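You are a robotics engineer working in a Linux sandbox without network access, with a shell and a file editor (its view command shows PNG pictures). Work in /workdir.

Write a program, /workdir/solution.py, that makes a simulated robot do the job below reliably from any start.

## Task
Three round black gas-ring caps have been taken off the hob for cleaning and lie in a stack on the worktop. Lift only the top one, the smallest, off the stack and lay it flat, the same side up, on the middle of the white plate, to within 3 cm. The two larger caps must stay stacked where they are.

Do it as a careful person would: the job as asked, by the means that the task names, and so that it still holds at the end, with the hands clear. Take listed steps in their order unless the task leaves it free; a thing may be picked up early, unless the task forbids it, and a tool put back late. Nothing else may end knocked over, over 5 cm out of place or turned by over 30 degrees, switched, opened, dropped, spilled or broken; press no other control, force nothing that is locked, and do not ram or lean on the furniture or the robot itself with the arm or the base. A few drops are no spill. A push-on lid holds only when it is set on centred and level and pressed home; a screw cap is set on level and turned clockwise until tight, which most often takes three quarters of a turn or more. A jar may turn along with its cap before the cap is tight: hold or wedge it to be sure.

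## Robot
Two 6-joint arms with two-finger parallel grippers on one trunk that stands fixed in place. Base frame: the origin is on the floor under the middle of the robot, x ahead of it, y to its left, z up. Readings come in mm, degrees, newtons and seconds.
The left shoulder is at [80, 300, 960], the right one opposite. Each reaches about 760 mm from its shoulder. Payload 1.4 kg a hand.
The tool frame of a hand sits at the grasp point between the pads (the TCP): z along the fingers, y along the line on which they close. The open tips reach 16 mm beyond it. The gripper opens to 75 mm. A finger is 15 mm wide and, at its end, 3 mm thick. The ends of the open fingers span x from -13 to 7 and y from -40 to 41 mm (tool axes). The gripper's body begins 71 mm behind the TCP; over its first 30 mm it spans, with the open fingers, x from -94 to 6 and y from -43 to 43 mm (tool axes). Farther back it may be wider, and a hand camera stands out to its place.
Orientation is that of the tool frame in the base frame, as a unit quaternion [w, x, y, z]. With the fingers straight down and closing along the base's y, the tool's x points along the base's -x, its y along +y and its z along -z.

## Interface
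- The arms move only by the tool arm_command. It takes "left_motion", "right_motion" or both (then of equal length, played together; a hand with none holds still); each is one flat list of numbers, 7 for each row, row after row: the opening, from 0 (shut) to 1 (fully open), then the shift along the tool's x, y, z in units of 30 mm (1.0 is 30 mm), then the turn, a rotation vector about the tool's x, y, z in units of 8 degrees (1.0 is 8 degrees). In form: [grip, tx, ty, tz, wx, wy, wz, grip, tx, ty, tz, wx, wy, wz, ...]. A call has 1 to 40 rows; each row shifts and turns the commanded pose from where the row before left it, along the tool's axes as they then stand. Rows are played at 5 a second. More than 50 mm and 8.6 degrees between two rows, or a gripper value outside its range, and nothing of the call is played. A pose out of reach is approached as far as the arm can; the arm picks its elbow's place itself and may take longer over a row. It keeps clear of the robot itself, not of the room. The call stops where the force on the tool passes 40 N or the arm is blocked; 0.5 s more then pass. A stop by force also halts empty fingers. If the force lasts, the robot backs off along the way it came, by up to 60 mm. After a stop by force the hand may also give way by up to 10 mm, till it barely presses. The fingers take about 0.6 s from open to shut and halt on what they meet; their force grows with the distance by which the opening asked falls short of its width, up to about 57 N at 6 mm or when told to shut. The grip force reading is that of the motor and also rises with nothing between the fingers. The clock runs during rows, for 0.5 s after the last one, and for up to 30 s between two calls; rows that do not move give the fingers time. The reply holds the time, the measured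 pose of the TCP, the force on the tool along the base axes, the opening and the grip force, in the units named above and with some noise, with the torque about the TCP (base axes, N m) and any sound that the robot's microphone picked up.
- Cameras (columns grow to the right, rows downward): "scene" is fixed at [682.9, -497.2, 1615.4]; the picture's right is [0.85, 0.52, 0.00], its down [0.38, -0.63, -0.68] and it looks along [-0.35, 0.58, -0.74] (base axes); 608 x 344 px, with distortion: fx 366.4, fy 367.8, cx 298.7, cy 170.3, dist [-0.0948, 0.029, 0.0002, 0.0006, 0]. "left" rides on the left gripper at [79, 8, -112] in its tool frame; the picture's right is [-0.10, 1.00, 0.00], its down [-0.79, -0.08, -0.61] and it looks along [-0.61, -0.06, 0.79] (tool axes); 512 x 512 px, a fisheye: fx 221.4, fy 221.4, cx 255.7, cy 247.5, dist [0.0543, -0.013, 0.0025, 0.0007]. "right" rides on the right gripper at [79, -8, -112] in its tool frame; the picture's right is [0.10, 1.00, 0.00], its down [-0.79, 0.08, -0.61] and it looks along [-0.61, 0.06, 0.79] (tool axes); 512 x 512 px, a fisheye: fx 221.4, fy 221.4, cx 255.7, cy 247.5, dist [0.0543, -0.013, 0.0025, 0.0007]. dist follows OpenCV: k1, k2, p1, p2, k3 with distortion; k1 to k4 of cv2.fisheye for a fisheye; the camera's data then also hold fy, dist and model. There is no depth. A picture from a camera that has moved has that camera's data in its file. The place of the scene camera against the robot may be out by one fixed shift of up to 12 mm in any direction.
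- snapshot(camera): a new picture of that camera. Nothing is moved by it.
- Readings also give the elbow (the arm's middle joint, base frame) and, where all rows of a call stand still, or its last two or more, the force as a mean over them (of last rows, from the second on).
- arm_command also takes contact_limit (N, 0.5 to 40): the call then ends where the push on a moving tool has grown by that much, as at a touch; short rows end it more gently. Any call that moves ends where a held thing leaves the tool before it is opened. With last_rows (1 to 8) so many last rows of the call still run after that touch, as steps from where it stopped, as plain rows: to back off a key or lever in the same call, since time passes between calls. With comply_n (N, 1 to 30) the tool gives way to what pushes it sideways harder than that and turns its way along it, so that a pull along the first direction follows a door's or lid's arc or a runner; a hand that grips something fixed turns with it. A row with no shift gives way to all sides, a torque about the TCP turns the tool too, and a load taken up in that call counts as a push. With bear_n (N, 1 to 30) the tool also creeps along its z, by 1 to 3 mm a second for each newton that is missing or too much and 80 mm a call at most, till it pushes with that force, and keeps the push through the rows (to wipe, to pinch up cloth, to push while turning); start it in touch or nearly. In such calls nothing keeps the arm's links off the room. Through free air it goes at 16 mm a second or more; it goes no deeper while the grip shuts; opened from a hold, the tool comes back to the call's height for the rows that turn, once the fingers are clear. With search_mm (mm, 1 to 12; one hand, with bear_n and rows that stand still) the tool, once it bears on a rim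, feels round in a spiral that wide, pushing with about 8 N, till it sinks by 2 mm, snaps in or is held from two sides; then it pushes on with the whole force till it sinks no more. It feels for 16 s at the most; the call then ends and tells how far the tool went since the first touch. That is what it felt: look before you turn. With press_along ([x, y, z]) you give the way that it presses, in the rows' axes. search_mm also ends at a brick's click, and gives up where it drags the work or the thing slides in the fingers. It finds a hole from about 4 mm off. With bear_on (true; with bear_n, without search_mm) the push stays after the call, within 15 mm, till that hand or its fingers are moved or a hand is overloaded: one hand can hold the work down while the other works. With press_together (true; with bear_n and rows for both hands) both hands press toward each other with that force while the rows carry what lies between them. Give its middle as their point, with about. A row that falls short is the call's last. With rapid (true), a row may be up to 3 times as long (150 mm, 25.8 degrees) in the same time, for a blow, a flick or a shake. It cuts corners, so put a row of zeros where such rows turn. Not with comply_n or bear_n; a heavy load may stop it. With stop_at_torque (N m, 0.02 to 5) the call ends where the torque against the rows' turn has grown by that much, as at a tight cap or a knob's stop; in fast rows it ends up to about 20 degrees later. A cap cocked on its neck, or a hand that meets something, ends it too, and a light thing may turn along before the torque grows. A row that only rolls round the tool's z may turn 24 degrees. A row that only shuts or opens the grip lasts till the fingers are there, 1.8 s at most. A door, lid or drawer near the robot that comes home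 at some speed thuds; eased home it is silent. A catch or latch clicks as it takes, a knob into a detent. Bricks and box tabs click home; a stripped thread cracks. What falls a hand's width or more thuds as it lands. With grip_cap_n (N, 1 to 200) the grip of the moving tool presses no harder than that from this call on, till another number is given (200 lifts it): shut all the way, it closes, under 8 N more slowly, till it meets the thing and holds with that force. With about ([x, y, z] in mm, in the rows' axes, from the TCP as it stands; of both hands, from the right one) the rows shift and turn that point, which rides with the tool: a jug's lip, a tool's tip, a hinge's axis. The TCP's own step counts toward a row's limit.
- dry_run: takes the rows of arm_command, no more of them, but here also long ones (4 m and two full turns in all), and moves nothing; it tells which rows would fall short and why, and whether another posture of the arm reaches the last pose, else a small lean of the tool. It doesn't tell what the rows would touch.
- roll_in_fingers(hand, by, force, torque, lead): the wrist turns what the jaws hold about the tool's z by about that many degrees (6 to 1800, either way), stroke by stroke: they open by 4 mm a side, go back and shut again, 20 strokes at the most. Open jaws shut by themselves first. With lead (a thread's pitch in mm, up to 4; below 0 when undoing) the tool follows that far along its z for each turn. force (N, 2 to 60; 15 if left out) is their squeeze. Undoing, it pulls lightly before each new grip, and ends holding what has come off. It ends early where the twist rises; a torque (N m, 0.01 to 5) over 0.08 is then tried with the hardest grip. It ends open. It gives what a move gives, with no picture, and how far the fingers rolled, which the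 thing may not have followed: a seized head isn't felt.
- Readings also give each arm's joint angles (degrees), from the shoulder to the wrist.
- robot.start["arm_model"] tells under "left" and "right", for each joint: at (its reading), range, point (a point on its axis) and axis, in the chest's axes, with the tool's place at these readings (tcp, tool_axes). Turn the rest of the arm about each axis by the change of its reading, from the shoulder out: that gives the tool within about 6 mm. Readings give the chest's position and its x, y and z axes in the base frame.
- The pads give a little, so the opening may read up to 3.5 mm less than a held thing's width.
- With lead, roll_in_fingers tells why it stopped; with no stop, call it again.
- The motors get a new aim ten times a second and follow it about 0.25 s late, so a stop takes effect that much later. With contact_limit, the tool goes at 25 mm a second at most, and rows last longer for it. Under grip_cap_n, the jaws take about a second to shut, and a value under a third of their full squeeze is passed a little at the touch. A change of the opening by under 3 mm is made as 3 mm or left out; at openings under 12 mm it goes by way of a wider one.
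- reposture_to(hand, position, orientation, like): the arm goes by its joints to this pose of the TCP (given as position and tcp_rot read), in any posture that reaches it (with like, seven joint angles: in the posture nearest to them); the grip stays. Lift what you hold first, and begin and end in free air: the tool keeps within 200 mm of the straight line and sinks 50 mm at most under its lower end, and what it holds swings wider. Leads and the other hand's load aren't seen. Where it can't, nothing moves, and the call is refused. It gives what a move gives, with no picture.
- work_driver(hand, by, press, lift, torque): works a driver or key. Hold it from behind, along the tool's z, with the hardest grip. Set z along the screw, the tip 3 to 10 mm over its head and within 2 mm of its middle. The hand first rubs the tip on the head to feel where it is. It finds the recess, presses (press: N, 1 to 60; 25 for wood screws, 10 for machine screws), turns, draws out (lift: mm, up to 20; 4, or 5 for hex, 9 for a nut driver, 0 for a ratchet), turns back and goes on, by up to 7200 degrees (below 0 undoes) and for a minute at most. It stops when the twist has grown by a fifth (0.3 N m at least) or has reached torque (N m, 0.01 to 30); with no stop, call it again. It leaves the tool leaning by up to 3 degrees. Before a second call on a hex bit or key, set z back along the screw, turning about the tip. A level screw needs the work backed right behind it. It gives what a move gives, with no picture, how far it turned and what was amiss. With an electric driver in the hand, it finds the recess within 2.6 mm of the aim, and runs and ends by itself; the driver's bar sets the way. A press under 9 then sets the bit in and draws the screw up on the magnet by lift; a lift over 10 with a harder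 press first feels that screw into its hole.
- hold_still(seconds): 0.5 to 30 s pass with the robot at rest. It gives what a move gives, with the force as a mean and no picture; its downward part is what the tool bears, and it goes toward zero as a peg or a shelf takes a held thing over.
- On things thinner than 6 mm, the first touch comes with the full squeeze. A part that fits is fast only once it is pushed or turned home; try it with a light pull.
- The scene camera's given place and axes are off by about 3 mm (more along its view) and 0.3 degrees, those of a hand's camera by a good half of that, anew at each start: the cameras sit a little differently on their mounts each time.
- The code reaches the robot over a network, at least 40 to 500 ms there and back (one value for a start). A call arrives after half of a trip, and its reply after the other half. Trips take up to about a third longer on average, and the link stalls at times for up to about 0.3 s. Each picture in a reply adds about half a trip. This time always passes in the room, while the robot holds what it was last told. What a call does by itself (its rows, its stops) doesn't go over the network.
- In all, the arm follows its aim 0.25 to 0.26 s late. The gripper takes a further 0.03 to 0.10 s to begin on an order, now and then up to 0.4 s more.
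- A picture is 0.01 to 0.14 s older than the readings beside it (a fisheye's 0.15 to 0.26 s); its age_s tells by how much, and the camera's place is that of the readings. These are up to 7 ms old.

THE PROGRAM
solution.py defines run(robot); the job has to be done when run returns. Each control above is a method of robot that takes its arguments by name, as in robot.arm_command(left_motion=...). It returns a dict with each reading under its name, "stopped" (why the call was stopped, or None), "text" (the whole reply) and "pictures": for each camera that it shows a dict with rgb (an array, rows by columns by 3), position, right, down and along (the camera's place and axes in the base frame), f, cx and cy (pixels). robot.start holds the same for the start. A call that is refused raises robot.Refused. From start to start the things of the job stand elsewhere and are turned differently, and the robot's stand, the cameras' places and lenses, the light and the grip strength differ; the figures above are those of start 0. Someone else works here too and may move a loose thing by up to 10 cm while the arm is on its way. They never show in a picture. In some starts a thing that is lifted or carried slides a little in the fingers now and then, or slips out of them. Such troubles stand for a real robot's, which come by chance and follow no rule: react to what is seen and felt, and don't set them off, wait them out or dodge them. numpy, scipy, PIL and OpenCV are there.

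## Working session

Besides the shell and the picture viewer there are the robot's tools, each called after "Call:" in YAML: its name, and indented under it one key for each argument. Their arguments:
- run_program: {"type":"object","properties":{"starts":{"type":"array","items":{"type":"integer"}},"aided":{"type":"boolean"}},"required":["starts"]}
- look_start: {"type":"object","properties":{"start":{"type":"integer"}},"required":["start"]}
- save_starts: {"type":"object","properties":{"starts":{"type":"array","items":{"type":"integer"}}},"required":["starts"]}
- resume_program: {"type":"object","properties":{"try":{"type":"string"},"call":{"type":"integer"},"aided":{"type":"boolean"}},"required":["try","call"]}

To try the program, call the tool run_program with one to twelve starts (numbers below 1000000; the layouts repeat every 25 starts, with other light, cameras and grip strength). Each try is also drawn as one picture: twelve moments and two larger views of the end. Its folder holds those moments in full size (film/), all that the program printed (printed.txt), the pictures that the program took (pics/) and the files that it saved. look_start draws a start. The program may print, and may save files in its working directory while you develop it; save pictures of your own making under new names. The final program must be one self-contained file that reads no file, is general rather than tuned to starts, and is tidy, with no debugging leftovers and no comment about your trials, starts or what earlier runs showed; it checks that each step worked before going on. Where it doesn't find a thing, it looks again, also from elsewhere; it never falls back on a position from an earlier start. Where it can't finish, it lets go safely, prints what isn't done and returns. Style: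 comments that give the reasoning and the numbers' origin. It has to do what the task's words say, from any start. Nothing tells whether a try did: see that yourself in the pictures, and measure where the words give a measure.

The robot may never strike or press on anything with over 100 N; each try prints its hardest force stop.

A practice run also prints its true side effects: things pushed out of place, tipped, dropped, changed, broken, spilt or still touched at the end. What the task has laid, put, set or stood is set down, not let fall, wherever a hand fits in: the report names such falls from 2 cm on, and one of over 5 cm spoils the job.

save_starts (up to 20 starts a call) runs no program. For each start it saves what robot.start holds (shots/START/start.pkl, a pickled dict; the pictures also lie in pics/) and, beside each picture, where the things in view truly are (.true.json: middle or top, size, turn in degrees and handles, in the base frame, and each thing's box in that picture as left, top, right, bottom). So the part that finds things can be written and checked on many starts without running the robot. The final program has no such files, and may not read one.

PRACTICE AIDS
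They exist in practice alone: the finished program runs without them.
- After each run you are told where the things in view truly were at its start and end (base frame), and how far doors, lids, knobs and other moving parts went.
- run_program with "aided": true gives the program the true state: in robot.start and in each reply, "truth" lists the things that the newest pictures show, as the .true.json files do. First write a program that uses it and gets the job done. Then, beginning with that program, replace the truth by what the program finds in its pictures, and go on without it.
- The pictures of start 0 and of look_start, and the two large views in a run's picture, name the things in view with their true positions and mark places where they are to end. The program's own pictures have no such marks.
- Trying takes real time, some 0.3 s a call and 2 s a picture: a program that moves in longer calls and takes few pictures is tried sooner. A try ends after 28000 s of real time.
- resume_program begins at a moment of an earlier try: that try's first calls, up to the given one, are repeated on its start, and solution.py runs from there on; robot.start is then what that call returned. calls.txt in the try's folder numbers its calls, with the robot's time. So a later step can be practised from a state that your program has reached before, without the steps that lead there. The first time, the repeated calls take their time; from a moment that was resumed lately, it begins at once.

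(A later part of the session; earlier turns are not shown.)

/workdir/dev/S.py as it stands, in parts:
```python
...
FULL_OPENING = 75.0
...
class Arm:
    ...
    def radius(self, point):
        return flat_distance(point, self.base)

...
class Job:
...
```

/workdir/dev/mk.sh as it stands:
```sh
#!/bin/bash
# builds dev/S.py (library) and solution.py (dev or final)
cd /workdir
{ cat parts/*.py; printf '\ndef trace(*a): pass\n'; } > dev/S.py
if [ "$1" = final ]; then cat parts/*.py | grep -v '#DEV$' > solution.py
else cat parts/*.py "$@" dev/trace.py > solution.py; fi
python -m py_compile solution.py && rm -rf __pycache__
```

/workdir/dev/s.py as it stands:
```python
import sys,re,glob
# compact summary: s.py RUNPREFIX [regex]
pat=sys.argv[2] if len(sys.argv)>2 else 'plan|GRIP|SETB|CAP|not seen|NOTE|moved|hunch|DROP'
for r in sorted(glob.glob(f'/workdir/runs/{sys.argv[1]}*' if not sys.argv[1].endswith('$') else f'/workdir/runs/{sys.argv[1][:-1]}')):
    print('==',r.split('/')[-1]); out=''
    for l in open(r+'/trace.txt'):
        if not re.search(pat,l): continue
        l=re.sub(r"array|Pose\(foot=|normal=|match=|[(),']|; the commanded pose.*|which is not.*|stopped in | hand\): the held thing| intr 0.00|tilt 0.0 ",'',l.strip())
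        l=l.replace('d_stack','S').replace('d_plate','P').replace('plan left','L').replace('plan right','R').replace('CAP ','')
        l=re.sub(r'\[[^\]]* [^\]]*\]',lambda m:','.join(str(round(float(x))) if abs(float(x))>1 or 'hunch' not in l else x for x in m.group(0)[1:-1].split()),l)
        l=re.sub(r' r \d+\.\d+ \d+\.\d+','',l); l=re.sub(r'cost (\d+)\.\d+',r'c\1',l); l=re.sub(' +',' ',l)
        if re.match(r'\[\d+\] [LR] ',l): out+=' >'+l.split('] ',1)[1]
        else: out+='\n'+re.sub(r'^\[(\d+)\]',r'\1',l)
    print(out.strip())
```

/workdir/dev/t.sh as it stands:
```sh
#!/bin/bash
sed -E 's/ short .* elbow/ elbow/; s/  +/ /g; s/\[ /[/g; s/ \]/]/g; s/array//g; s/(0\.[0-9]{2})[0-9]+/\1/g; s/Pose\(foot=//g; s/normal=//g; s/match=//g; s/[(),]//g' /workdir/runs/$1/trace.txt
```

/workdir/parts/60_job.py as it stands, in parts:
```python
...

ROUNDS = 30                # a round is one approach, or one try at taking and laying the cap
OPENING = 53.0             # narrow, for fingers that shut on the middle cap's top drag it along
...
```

Call:
resume_program:
  try: "018_start796"
  call: 39
  aided: true

```text
start 796: the program ran to its end; ended at 253 s after 122 calls; force stops 0; side effects: burner cap front left is still touched; picture: runs/020_start796/film.png
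truly, at the start (base frame, mm): small burner cap middle [520.0, 73.0, 914.0], turned -90.0 degrees; side plate middle [520.0, -129.0, 910.0], turned 63.0 degrees; oven temperature dial middle [387.0, -235.0, 806.0], turned to 0.0 degrees (shut 0.0, open 260.0); oven mode dial middle [387.0, 105.0, 806.0], turned to 0.0 degrees (shut 0.0, open 270.0); large burner cap middle [520.0, 73.0, 903.0], turned -90.0 degrees; medium burner cap middle [520.0, 73.0, 908.0], turned -90.0 degrees; whisk middle [695.0, 440.0, 927.0], turned 86.0 degrees; front right knob middle [727.0, -185.0, 916.0], turned to 0.0 degrees (shut 0.0, open 160.0); oven door middle [416.0, -65.0, 520.0], turned to -0.0 degrees (shut 0.0, open 88.0)
truly, at the end (base frame, mm): small burner cap middle [529.0, -33.0, 934.0], turned -112.0 degrees; side plate middle [517.0, -133.0, 910.0], turned 57.0 degrees; medium burner cap middle [522.0, 76.0, 908.0], turned -86.0 degrees; large burner cap middle [522.0, 77.0, 903.0], turned -85.0 degrees; back left knob middle [727.0, -25.0, 916.0], turned to 0.0 degrees (shut 0.0, open 160.0); back right knob middle [727.0, -105.0, 916.0], turned to 0.0 degrees (shut 0.0, open 160.0); front left knob middle [727.0, 55.0, 916.0], turned to 0.0 degrees (shut 0.0, open 160.0); oven mode dial middle [387.0, 105.0, 806.0], turned to 0.0 degrees (shut 0.0, open 270.0); front right knob middle [727.0, -185.0, 916.0], turned to 0.0 degrees (shut 0.0, open 160.0); oven temperature dial middle [387.0, -235.0, 806.0], turned to 0.0 degrees (shut 0.0, open 260.0); golden pancake middle [899.0, -191.0, 960.0]; oven door middle [416.0, -65.0, 520.0], turned to -0.0 degrees (shut 0.0, open 88.0)
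truly, parts that move: oven temperature dial turns from 0 (shut) to 260 (open) degrees: 0 at the start, 0 to 0 on the way, 0 at the end; oven mode dial turns from 0 (shut) to 270 (open) degrees: 0 at the start, 0 to 0 on the way, 0 at the end; front right knob turns from 0 (shut) to 160 (open) degrees: 0 at the start, 0 to 0 on the way, 0 at the end; oven door turns from 0 (shut) to 88 (open) degrees: -0 at the start, -0 to -0 on the way, -0 at the end; front left knob turns from 0 (shut) to 160 (open) degrees: 0 at the start, 0 to 0 on the way, 0 at the end; back left knob turns from 0 (shut) to 160 (open) degrees: 0 at the start, 0 to 0 on the way, 0 at the end; back right knob turns from 0 (shut) to 160 (open) degrees: 0 at the start, 0 to 0 on the way, 0 at the end
Looking again: the fingers shut to 0.0 mm, which is not the small cap's rim
Looking again: stopped in row 9 (left hand): the held thing left the tool; the commanded pose is now the measured one
Looking again: the fingers would not line up with the cap
Looking again: the fingers would not line up with the cap
Looking again: a pose was out of reach
Looking again: stopped in row 10 (left hand): the held thing left the tool; the commanded pose is now the measured one
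Looking again: a pose was out of reach
While letting go: a pose was out of reach
While letting go: a pose was out of reach
While letting go: a pose was out of reach
Not done: the small cap has not been laid on the middle of the plate (the hand can't get clear).
While letting go: a pose was out of reach
While letting go: a pose was out of reach
While letting go: a pose was out of reach
Not done: the hand has not been drawn back (the hand can't get clear).
```

```bash
cd /workdir && python dev/s.py 020 | cut -c1-200; dev/t.sh 020_start796 | tail -32 | cut -c1-170; python - <<'E'
import pickle
L=pickle.load(open('/workdir/runs/020_start796/log.pkl','rb'))
n=0
for i,l in enumerate(L):
    t=l['r'].get('text','')
    if 'out of reach' in t:
        print(i,len(list(l['kw'].values())[0])//7,[x[:260] for x in t.splitlines() if 'reach' in x], l['r']['left_joint angles']); n+=1
        if n>3: break
E
```

```text
== 020_start796
>L 0 48 c2
8 S 0,-66,0 P -2,139,0 m 0.82 TRUE -3,-62,2 -3,140,2 7 >L -20 48 c6 intr 1.02
11 S -2,-63,0 P -6,142,0 m 0.74 TRUE -3,-62,2 -3,140,2 7 >L -20 43 c9 intr 1.10
24 GRIP height 0.94 off 0,-1,1 width 0.00
24 SETBACK the fingers shut to 0.0 mm 
27 S 5,-73,0 P 3,136,0 m 0.91 TRUE 4,-72,0 6,134,0 0 >L 0 48 c4
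38 GRIP height 0.57 off 0,-1,1 width 45.00
39 SETBACK row 9 left left the tool
42 S 17,-82,0 P 19,126,0 m 0.90 TRUE 18,-81,0 20,125,0 0 >L -20 48 c4
55 SETBACK the fingers would not line up with the cap
57 S 18,-83,0 P 22,128,0 m 0.89 TRUE 18,-81,0 22,127,0 0 >L 0 48 c5
71 SETBACK the fingers would not line up with the cap
73 S 17,-82,0 P 22,131,0 m 0.90 TRUE 18,-81,0 23,129,0 0 >L 20 48 c5 intr 0.26
76 NOTE left hand out of reach approached as far as the arm can row 7 row 7: the arm would meet the other arm; short by 7.0 mm and 2.0 degrees
76 SETBACK a pose was out of reach
78 S 19,-83,0 P 24,129,0 m 0.91 TRUE 18,-81,0 23,129,0 0 >L -20 48 c7
81 S 18,-82,0 P 24,132,0 m 0.90 TRUE 18,-81,0 23,129,0 0 >L -20 48 c5
92 GRIP height 0.82 off 2,-1,1 width 44.70
93 SETBACK row 10 left left the tool
96 S 15,-78,0 P 21,133,0 m 0.91 TRUE 16,-78,0 21,132,0 0 >L 0 48 c2
109 GRIP height 1.02 off -1,0,1 width 45.20
110 NOTE left hand out of reach approached as far as the arm can row 10 row 10: the arm would meet the other arm; short by 20.0 mm and 2.0 degrees
110 SETBACK a pose was out of reach
112 NOTE left hand out of reach approached as far as the arm can row 1 row 1: the arm would meet the other arm; short by 6.0 mm and 1.0 degrees
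114 NOTE left hand out of reach approached as far as the arm can row 1 row 1: the arm would meet the other arm; short by 7.0 mm and 1.0 degrees
116 NOTE left hand out of reach approached as far as the arm can row 1 row 1: the arm would meet the other arm; short by 6.0 mm and 1.0 degrees
118 NOTE left hand out of reach approached as far as the arm can row 1 row 1: the arm would meet the other arm; short by 7.0 mm and 1.0 degrees
120 NOTE left hand out of reach approached as far as the arm can row 1 row 1: the arm would meet the other arm; short by 7.0 mm and 1.0 degrees
122 NOTE left hand out of reach approached as far as the arm can row 1 row 1: the arm would meet the other arm; short by 7.0 mm and 1.0 degrees
[89] align 7 [0.86 -1.37 -2.92] beside 0.16 roll 0.42
[91] touch 3.08 5.58 z 897.78 897.56
[92] GRIP height 0.82 off [1.83 -1.05 0.93] width 44.70
[93] STOPPED stopped in row 10 left hand: the held thing left the tool; the commanded pose is now the measured one 210.80
[93] SETBACK stopped in row 10 left hand: the held thing left the tool; the commanded pose is now the measured one
[95] move left [499.92 -12.06 980.] err [2.91 4.56 -14.63] elbow 80.90
[96] level left tilt [-0.44 0.36] foot [515.96 -142.6 900.71] m 0.65 sunk 3.87 r 539.13 tip-foot [-13.13 135.1 64.66]
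[96] top [-6.76 5.61 11.] 0.30 0.13
[96] CAP 'd_stack' [14.7 -78.5 0.] 'd_plate' [21.26 133.22 0.] 'tilt 0.0 m 0.91' TRUE [16. -78. 0.25] [21. 132. 0.25] 0
[97] plan left 0 48 cost 2.89 intr 0.00 r 568.73 635.45
[99] move left [537.22 -9.38 932.] err [-1.78 1.51 -3.28] elbow 83.21
[100] follow [539.15 -8.56 897.2] [0.02 -0.01 1.] 0.87
[100] align 32 [-3.71 0.69 -0.48] beside 1.43 roll 0.34
[101] move left [539.15 -8.56 911.2] err [-1.42 0.46 -0.35] elbow 84.48
[102] follow [541.45 -8.1  896.18] [0.02 -0.  1.] 0.90
[102] align 14 [-3.72 0.01 0.66] beside 2.01 roll 0.22
[103] move left [541.45 -8.1 903.18] err [-0.72 -1.75 2.38] elbow 85.09
[104] follow [540.85 -8.34 895.9] [0.02 0.01 1.] 0.90
[104] align 7 [-0.12 -1.51 2.66] beside 1.37 roll 0.08
[105] move left [540.85 -8.34 902.9] err [0.43 -0.43 1.] elbow 85.74
[106] follow [541.73 -8.41 896.33] [0.01 0.01 1.] 0.90
[106] align 7 [-0.44 -0.36 0.57] beside 0.55 roll 0.12
[108] touch 6.57 9.07 z 897.44 897.35
[109] GRIP height 1.02 off [-1.34 0.06 0.99] width 45.20
[110] NOTE left hand out of reach approached as far as the arm can row 10 row 10: the arm would meet the other arm; short by 20.0 mm and 2.0 degrees
[110] SETBACK a pose was out of reach
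[112] NOTE left hand out of reach approached as far as the arm can row 1 row 1: the arm would meet the other arm; short by 6.0 mm and 1.0 degrees
[114] NOTE left hand out of reach approached as far as the arm can row 1 row 1: the arm would meet the other arm; short by 7.0 mm and 1.0 degrees
[116] NOTE left hand out of reach approached as far as the arm can row 1 row 1: the arm would meet the other arm; short by 6.0 mm and 1.0 degrees
[118] NOTE left hand out of reach approached as far as the arm can row 1 row 1: the arm would meet the other arm; short by 7.0 mm and 1.0 degrees
[120] NOTE left hand out of reach approached as far as the arm can row 1 row 1: the arm would meet the other arm; short by 7.0 mm and 1.0 degrees
[122] NOTE left hand out of reach approached as far as the arm can row 1 row 1: the arm would meet the other arm; short by 7.0 mm and 1.0 degrees
76 10 ['left hand out of reach, approached as far as the arm can: row 7 (row 7: the arm would meet the other arm; short by 7.0 mm and 2.0 degrees)'] [36.8, 30.9, 0.0, 81.3, 19.9, 104.6, 14.3]
110 16 ['left hand out of reach, approached as far as the arm can: row 10 (row 10: the arm would meet the other arm; short by 20.0 mm and 2.0 degrees)'] [35.6, 34.5, 0.0, 76.0, 20.6, 89.0, 0.4]
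112 4 ['left hand out of reach, approached as far as the arm can: row 1 (row 1: the arm would meet the other arm; short by 6.0 mm and 1.0 degrees)'] [35.7, 34.5, 0.0, 75.9, 20.6, 89.0, 0.4]
114 4 ['left hand out of reach, approached as far as the arm can: row 1 (row 1: the arm would meet the other arm; short by 7.0 mm and 1.0 degrees)'] [35.7, 34.5, 0.0, 75.9, 20.6, 89.0, 0.4]
```

```bash
cd /workdir && cat >> dev/resume.py <<'E'
_init = Job.__init__
def _init2(self, robot):
    _init(self, robot)
    self.arm = max(self.arms, key=lambda a: a.radius(a.tip))
    self.arm.grip = self.arm.width / FULL_OPENING
    self.touched = True
Job.__init__ = _init2
E
dev/mk.sh dev/resume.py
```

```text
(no output)
```

Call:
resume_program:
  try: "018_start796"
  call: 39
  aided: true

```text
start 796: the program ran to its end; ended at 259 s after 116 calls; force stops 0; side effects: none; picture: runs/021_start796/film.png
truly, at the start (base frame, mm): small burner cap middle [520.0, 73.0, 914.0], turned -90.0 degrees; side plate middle [520.0, -129.0, 910.0], turned 63.0 degrees; oven temperature dial middle [387.0, -235.0, 806.0], turned to 0.0 degrees (shut 0.0, open 260.0); oven mode dial middle [387.0, 105.0, 806.0], turned to 0.0 degrees (shut 0.0, open 270.0); large burner cap middle [520.0, 73.0, 903.0], turned -90.0 degrees; medium burner cap middle [520.0, 73.0, 908.0], turned -90.0 degrees; whisk middle [695.0, 440.0, 927.0], turned 86.0 degrees; front right knob middle [727.0, -185.0, 916.0], turned to 0.0 degrees (shut 0.0, open 160.0); oven door middle [416.0, -65.0, 520.0], turned to -0.0 degrees (shut 0.0, open 88.0)
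truly, at the end (base frame, mm): small burner cap middle [518.0, -124.0, 909.0], turned -119.0 degrees; side plate middle [520.0, -129.0, 910.0], turned 63.0 degrees; oven temperature dial middle [387.0, -235.0, 806.0], turned to 0.0 degrees (shut 0.0, open 260.0); medium burner cap middle [521.0, 73.0, 908.0], turned -90.0 degrees; large burner cap middle [520.0, 73.0, 903.0], turned -90.0 degrees; oven mode dial middle [387.0, 105.0, 806.0], turned to 0.0 degrees (shut 0.0, open 270.0); whisk middle [695.0, 440.0, 927.0], turned 86.0 degrees; front right knob middle [727.0, -185.0, 916.0], turned to 0.0 degrees (shut 0.0, open 160.0); back right knob middle [727.0, -105.0, 916.0], turned to 0.0 degrees (shut 0.0, open 160.0)
truly, parts that move: oven temperature dial turns from 0 (shut) to 260 (open) degrees: 0 at the start, 0 to 0 on the way, 0 at the end; oven mode dial turns from 0 (shut) to 270 (open) degrees: 0 at the start, 0 to 0 on the way, 0 at the end; front right knob turns from 0 (shut) to 160 (open) degrees: 0 at the start, 0 to 0 on the way, 0 at the end; oven door turns from 0 (shut) to 88 (open) degrees: -0 at the start, -0 to -0 on the way, -0 at the end; back right knob turns from 0 (shut) to 160 (open) degrees: 0 at the start, 0 to 0 on the way, 0 at the end; back left knob turns from 0 (shut) to 160 (open) degrees: 0 at the start, 0 to 0 on the way, 0 at the end; front left knob turns from 0 (shut) to 160 (open) degrees: 0 at the start, 0 to 0 on the way, 0 at the end
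Looking again: the cap is not where it was
Looking again: stopped in row 7 (right hand): the held thing left the tool; the commanded pose is now the measured one
Looking again: stopped in row 10 (left hand): the held thing left the tool; the commanded pose is now the measured one
Looking again: stopped in row 7 (left hand): the held thing left the tool; the commanded pose is now the measured one
The small cap lies flat on the plate, 6 mm from its middle.
```

```bash
cd /workdir && python dev/s.py 021 | cut -c1-200
```

```text
== 021_start796
>R 0 52 c8
7 S -4,-63,3 P -1,150,3 tilt 7.1 m 0.87 TRUE -3,-62,2 -3,140,2 7 >R 0 38 c1
10 S -3,-62,2 P 0,143,2 tilt 6.0 m 0.90 TRUE -3,-62,2 -3,140,2 7 >R 0 38 cost -1.60 intr 0.10
14 SETBACK the cap is not where it was
16 S 93,-90,0 P 95,115,0 m 0.78 TRUE 90,-89,0 90,113,0 0 >R -40 52 c10
19 S 81,-87,0 P 83,117,0 m 0.91 TRUE 90,-89,0 90,113,0 0 >R -40 48 c6
38 GRIP height 0.96 off 0,1,1 width 45.20
39 SETBACK row 7 right left the tool
42 S 61,-91,2 P 63,113,2 tilt 5.8 m 0.85 TRUE 89,-91,0 89,111,0 0 >L -20 48 c12
46 S 89,-93,0 P 92,96,0 m 0.90 TRUE 89,-91,0 89,111,0 0 >L -20 48 c16
64 GRIP height 2.00 off -4,3,2 width 45.20
65 SETBACK row 10 left left the tool
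68 S 91,-84,0 P 94,106,0 m 0.91 TRUE 90,-85,0 90,117,0 0 >L -40 52 c14
80 GRIP height 1.80 off 2,0,2 width 44.70
81 SETBACK row 7 left left the tool
85 None TRUE 91,-84,0 91,118,0 0
86 hunch None >L 0 48 c2
88 S 94,-88,0 P 100,99,0 m 0.93 TRUE 91,-84,0 91,118,0 0 >L 0 48 c21 intr 1.38
91 S 85,-80,0 P 90,107,0 m 0.90 TRUE 91,-84,0 91,118,0 0 >L 0 48 c12 intr 1.43
104 GRIP height 1.21 off 0,0,1 width 44.70
112 S -7,-196,6 P -4,5,6 m 0.96 TRUE -2,-197,6 -2,5,6 0
```

```bash
cd /workdir && sed -i 's/^ROUNDS = 30 /ROUNDS = 50 /' parts/60_job.py && dev/mk.sh && grep -n '^ROUNDS' solution.py
```

```text
750:ROUNDS = 50                # a round is one approach, or one try at taking and laying the cap
```

Call:
run_program:
  starts: [796,317,27,527]
  aided: true

```text
start 796: the program ran to its end; ended at 92 s after 52 calls; force stops 0; side effects: none; picture: runs/022_start796/film.png
truly, at the start (base frame, mm): small burner cap middle [520.0, 73.0, 914.0], turned -90.0 degrees; side plate middle [520.0, -129.0, 910.0], turned 63.0 degrees; oven temperature dial middle [387.0, -235.0, 806.0], turned to 0.0 degrees (shut 0.0, open 260.0); oven mode dial middle [387.0, 105.0, 806.0], turned to 0.0 degrees (shut 0.0, open 270.0); large burner cap middle [520.0, 73.0, 903.0], turned -90.0 degrees; medium burner cap middle [520.0, 73.0, 908.0], turned -90.0 degrees; whisk middle [695.0, 440.0, 927.0], turned 86.0 degrees; front right knob middle [727.0, -185.0, 916.0], turned to 0.0 degrees (shut 0.0, open 160.0); oven door middle [416.0, -65.0, 520.0], turned to -0.0 degrees (shut 0.0, open 88.0)
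truly, at the end (base frame, mm): small burner cap middle [521.0, -130.0, 909.0], turned -90.0 degrees; side plate middle [520.0, -129.0, 910.0], turned 63.0 degrees; oven temperature dial middle [387.0, -235.0, 806.0], turned to 0.0 degrees (shut 0.0, open 260.0); medium burner cap middle [520.0, 73.0, 908.0], turned -90.0 degrees; large burner cap middle [520.0, 73.0, 903.0], turned -90.0 degrees; oven mode dial middle [387.0, 105.0, 806.0], turned to 0.0 degrees (shut 0.0, open 270.0); whisk middle [695.0, 440.0, 927.0], turned 86.0 degrees; front right knob middle [727.0, -185.0, 916.0], turned to 0.0 degrees (shut 0.0, open 160.0); back right knob middle [727.0, -105.0, 916.0], turned to 0.0 degrees (shut 0.0, open 160.0)
truly, parts that move: oven temperature dial turns from 0 (shut) to 260 (open) degrees: 0 at the start, 0 to 0 on the way, 0 at the end; oven mode dial turns from 0 (shut) to 270 (open) degrees: 0 at the start, 0 to 0 on the way, 0 at the end; front right knob turns from 0 (shut) to 160 (open) degrees: 0 at the start, 0 to 0 on the way, 0 at the end; oven door turns from 0 (shut) to 88 (open) degrees: -0 at the start, -0 to -0 on the way, -0 at the end; front left knob turns from 0 (shut) to 160 (open) degrees: 0 at the start, 0 to 0 on the way, 0 at the end; back left knob turns from 0 (shut) to 160 (open) degrees: 0 at the start, 0 to 0 on the way, 0 at the end; back right knob turns from 0 (shut) to 160 (open) degrees: 0 at the start, 0 to 0 on the way, 0 at the end
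Looking again: stopped in row 12 (right hand): the held thing left the tool; the commanded pose is now the measured one
The small cap lies flat on the plate, 1 mm from its middle.

start 317: the program ran to its end; ended at 70 s after 41 calls; force stops 0; side effects: none; picture: runs/022_start317/film.png
truly, at the start (base frame, mm): small burner cap middle [470.0, 203.0, 914.0], turned -90.0 degrees; side plate middle [458.0, -50.0, 910.0], turned 60.0 degrees; oven temperature dial middle [337.0, -185.0, 806.0], turned to 0.0 degrees (shut 0.0, open 260.0); oven mode dial middle [337.0, 155.0, 806.0], turned to 0.0 degrees (shut 0.0, open 270.0); large burner cap middle [470.0, 203.0, 903.0], turned -90.0 degrees; medium burner cap middle [470.0, 203.0, 908.0], turned -90.0 degrees; whisk middle [645.0, 490.0, 927.0], turned 86.0 degrees; front right knob middle [677.0, -135.0, 916.0], turned to 0.0 degrees (shut 0.0, open 160.0); front left knob middle [677.0, 105.0, 916.0], turned to 0.0 degrees (shut 0.0, open 160.0); top kitchen unit drawer middle [597.0, -592.0, 778.0], slid to 0.0 (shut 0.0, open 475.0); back right knob middle [677.0, -55.0, 916.0], turned to 0.0 degrees (shut 0.0, open 160.0)
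truly, at the end (base frame, mm): small burner cap middle [456.0, -51.0, 909.0], turned -122.0 degrees; side plate middle [458.0, -50.0, 910.0], turned 60.0 degrees; oven temperature dial middle [337.0, -185.0, 806.0], turned to 0.0 degrees (shut 0.0, open 260.0); medium burner cap middle [470.0, 203.0, 908.0], turned -90.0 degrees; large burner cap middle [470.0, 203.0, 903.0], turned -90.0 degrees; oven mode dial middle [337.0, 155.0, 806.0], turned to 0.0 degrees (shut 0.0, open 270.0); whisk middle [645.0, 490.0, 927.0], turned 86.0 degrees; front left knob middle [677.0, 105.0, 916.0], turned to 0.0 degrees (shut 0.0, open 160.0); front right knob middle [677.0, -135.0, 916.0], turned to 0.0 degrees (shut 0.0, open 160.0); measuring jug middle [775.0, 385.0, 972.0], turned 60.0 degrees; top kitchen unit drawer middle [597.0, -592.0, 778.0], slid to 0.0 (shut 0.0, open 475.0); back left knob middle [677.0, 25.0, 916.0], turned to 0.0 degrees (shut 0.0, open 160.0); back right knob middle [677.0, -55.0, 916.0], turned to 0.0 degrees (shut 0.0, open 160.0)
truly, parts that move: oven temperature dial turns from 0 (shut) to 260 (open) degrees: 0 at the start, 0 to 0 on the way, 0 at the end; oven mode dial turns from 0 (shut) to 270 (open) degrees: 0 at the start, 0 to 0 on the way, 0 at the end; front right knob turns from 0 (shut) to 160 (open) degrees: 0 at the start, 0 to 0 on the way, 0 at the end; front left knob turns from 0 (shut) to 160 (open) degrees: 0 at the start, 0 to 0 on the way, 0 at the end; top kitchen unit drawer slides from 0 (shut) to 475 (open) mm: 0 at the start, 0 to 0 on the way, 0 at the end; back right knob turns from 0 (shut) to 160 (open) degrees: 0 at the start, 0 to 0 on the way, 0 at the end; back left knob turns from 0 (shut) to 160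 (open) degrees: 0 at the start, 0 to 0 on the way, 0 at the end; oven door turns from 0 (shut) to 88 (open) degrees: -0 at the start, -0 to -0 on the way, -0 at the end
Looking again: stopped in row 20 (left hand): the held thing left the tool; the commanded pose is now the measured one
The small cap lies flat on the plate, 3 mm from its middle.

start 27: the program ran to its end; ended at 70 s after 47 calls; force stops 0; side effects: none; picture: runs/022_start27/film.png
truly, at the start (base frame, mm): small burner cap middle [474.0, 50.0, 914.0], turned -90.0 degrees; side plate middle [503.0, -173.0, 910.0], turned 149.0 degrees; oven temperature dial middle [387.0, -185.0, 806.0], turned to 0.0 degrees (shut 0.0, open 260.0); oven mode dial middle [387.0, 155.0, 806.0], turned to 0.0 degrees (shut 0.0, open 270.0); large burner cap middle [474.0, 50.0, 903.0], turned -90.0 degrees; medium burner cap middle [474.0, 50.0, 908.0], turned -90.0 degrees; whisk middle [695.0, 490.0, 927.0], turned 86.0 degrees
truly, at the end (base frame, mm): small burner cap middle [500.0, -175.0, 909.0], turned -135.0 degrees; side plate middle [503.0, -173.0, 910.0], turned 149.0 degrees; oven mode dial middle [387.0, 155.0, 806.0], turned to 0.0 degrees (shut 0.0, open 270.0); large burner cap middle [474.0, 50.0, 903.0], turned -90.0 degrees; medium burner cap middle [474.0, 50.0, 908.0], turned -90.0 degrees; oven temperature dial middle [387.0, -185.0, 806.0], turned to 0.0 degrees (shut 0.0, open 260.0); front right knob middle [727.0, -135.0, 916.0], turned to 0.0 degrees (shut 0.0, open 160.0); whisk middle [695.0, 490.0, 927.0], turned 86.0 degrees
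truly, parts that move: oven temperature dial turns from 0 (shut) to 260 (open) degrees: 0 at the start, 0 to 0 on the way, 0 at the end; oven mode dial turns from 0 (shut) to 270 (open) degrees: 0 at the start, 0 to 0 on the way, 0 at the end; back left knob turns from 0 (shut) to 160 (open) degrees: 0 at the start, 0 to 0 on the way, 0 at the end; back right knob turns from 0 (shut) to 160 (open) degrees: 0 at the start, 0 to 0 on the way, 0 at the end; front left knob turns from 0 (shut) to 160 (open) degrees: 0 at the start, 0 to 0 on the way, 0 at the end; front right knob turns from 0 (shut) to 160 (open) degrees: 0 at the start, 0 to 0 on the way, 0 at the end; oven door turns from 0 (shut) to 88 (open) degrees: -0 at the start, -0 to -0 on the way, -0 at the end
Looking again: stopped in row 7 (right hand): the held thing left the tool; the commanded pose is now the measured one
The small cap lies flat on the plate, 5 mm from its middle.

start 527: the program ran to its end; ended at 46 s after 28 calls; force stops 0; side effects: none; picture: runs/022_start527/film.png
truly, at the start (base frame, mm): small burner cap middle [474.0, 50.0, 914.0], turned -90.0 degrees; side plate middle [503.0, -173.0, 910.0], turned 149.0 degrees; oven temperature dial middle [387.0, -185.0, 806.0], turned to 0.0 degrees (shut 0.0, open 260.0); oven mode dial middle [387.0, 155.0, 806.0], turned to 0.0 degrees (shut 0.0, open 270.0); large burner cap middle [474.0, 50.0, 903.0], turned -90.0 degrees; medium burner cap middle [474.0, 50.0, 908.0], turned -90.0 degrees; whisk middle [695.0, 490.0, 927.0], turned 86.0 degrees
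truly, at the end (base frame, mm): small burner cap middle [501.0, -174.0, 909.0], turned -114.0 degrees; side plate middle [503.0, -173.0, 910.0], turned 149.0 degrees; oven mode dial middle [387.0, 155.0, 806.0], turned to 0.0 degrees (shut 0.0, open 270.0); oven temperature dial middle [387.0, -185.0, 806.0], turned to 0.0 degrees (shut 0.0, open 260.0); large burner cap middle [474.0, 50.0, 903.0], turned -90.0 degrees; medium burner cap middle [474.0, 50.0, 908.0], turned -90.0 degrees; front right knob middle [727.0, -135.0, 916.0], turned to 0.0 degrees (shut 0.0, open 160.0); whisk middle [695.0, 490.0, 927.0], turned 86.0 degrees
truly, parts that move: oven temperature dial turns from 0 (shut) to 260 (open) degrees: 0 at the start, 0 to 0 on the way, 0 at the end; oven mode dial turns from 0 (shut) to 270 (open) degrees: 0 at the start, 0 to 0 on the way, 0 at the end; back left knob turns from 0 (shut) to 160 (open) degrees: 0 at the start, 0 to 0 on the way, 0 at the end; back right knob turns from 0 (shut) to 160 (open) degrees: 0 at the start, 0 to 0 on the way, 0 at the end; front left knob turns from 0 (shut) to 160 (open) degrees: 0 at the start, 0 to 0 on the way, 0 at the end; front right knob turns from 0 (shut) to 160 (open) degrees: 0 at the start, 0 to 0 on the way, 0 at the end; oven door turns from 0 (shut) to 88 (open) degrees: -0 at the start, -0 to -0 on the way, -0 at the end
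The small cap lies flat on the plate, 3 mm from its middle.
```

```bash
cd /workdir && python dev/s.py 022 | cut -c1-160
```

```text
== 022_start27
>R 0 38 c7
5 S 0,0,11 P -29,226,11 m 0.79 TRUE 0,0,11 -29,223,11 0 >R 0 38 cost -0.20
21 GRIP height -0.51 off 0,-1,0 width 45.40
22 SETBACK row 7 right left the tool
26 S 1,-3,11 P -28,223,11 m 0.80 TRUE 1,-3,11 -28,220,11 0 >R 20 38 c2
37 GRIP height 0.53 off 0,1,0 width 45.30
45 S 22,-226,6 P -5,-2,6 m 0.97 TRUE 26,-225,6 -3,-2,6 0
== 022_start317
>L 0 32 c6
5 S 0,0,11 P 18,265,11 m 0.88 TRUE 0,0,11 12,253,11 0 >L 0 32 cost -0.80
16 GRIP height 0.88 off 0,0,1 width 45.30
17 SETBACK row 20 left left the tool
20 S -20,-263,6 P -6,-9,6 m 0.94 TRUE -17,-263,6 -5,-10,6 0 >L 0 38 c2
31 GRIP height 0.40 off 0,1,0 width 45.00
39 S -16,-253,6 P -3,0,6 m 0.93 TRUE -14,-254,6 -2,-1,6 0
== 022_start527
>R 0 38 c7
5 S 0,0,11 P -29,224,11 m 0.80 TRUE 0,0,11 -29,223,11 0 >R 0 38 cost -0.20
17 GRIP height 0.01 off -1,0,0 width 45.60
26 S 24,-222,6 P -3,-1,6 m 0.98 TRUE 27,-224,6 -2,-1,6 0
== 022_start796
>R 0 48 c8
5 S 0,0,11 P 4,213,11 m 0.74 TRUE 0,0,11 0,202,11 0 >R 0 48 c0
17 GRIP height -0.02 off 2,0,0 width 45.50
18 SETBACK row 12 right left the tool
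21 S 5,-49,4 P 3,158,4 tilt 10.8 m 0.88 TRUE 2,-46,6 2,156,6 17 >L -20 48 c10 intr 0.70
26 S 0,-45,7 P 4,143,7 tilt 15.8 m 0.88 TRUE 2,-46,6 2,156,6 17 >L 0 48 c0
40 GRIP height 0.03 off 1,0,-1 width 45.50
48 S -1,-204,6 P 0,-1,6 m 0.95 TRUE 1,-203,6 1,-1,6 0
```

```bash
cd /workdir && dev/mk.sh final && cp solution.py final_v2.py && diff final_v1.py solution.py; grep -c -i -E 'trace|#DEV|truth|pickle|\.last' solution.py
```

```text
743c743
< ROUNDS = 30                # a round is one approach, or one try at taking and laying the cap
---
> ROUNDS = 50                # a round is one approach, or one try at taking and laying the cap
973c973
<         something, and, far less, its line of sight to the cap."""
---
>         something, and, far less, its line of sight to the cap's near rim."""
979,980c979,981
<         sight = np.linspace(self.cap.foot + CAP_H * UP, hand[-8:].mean(axis=0), 50)
<         return 10 * depth(hand) + depth(sight)
---
>         camera = hand[-8:].mean(axis=0)
>         rim = body_points([(SMALL_R, CAP_H / 2)], *self.cap[:2])
>         return 10 * depth(hand) + depth(np.linspace(rim[flat_distance(rim, camera).argmin()], camera, 50))
1005a1007,1008
>                 # A failure counts against its whole side, and twice against the very grasp.
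>                 habit = sum(1 + (other == grasp) for other in self.failed if other[:2] == grasp[:2])
1007c1010
<                 habit = self.failed.count(grasp) - 1.5 * self.approaches * self.is_ready(grasp)
---
>                 habit -= 1.5 * self.approaches * self.is_ready(grasp)
0
```

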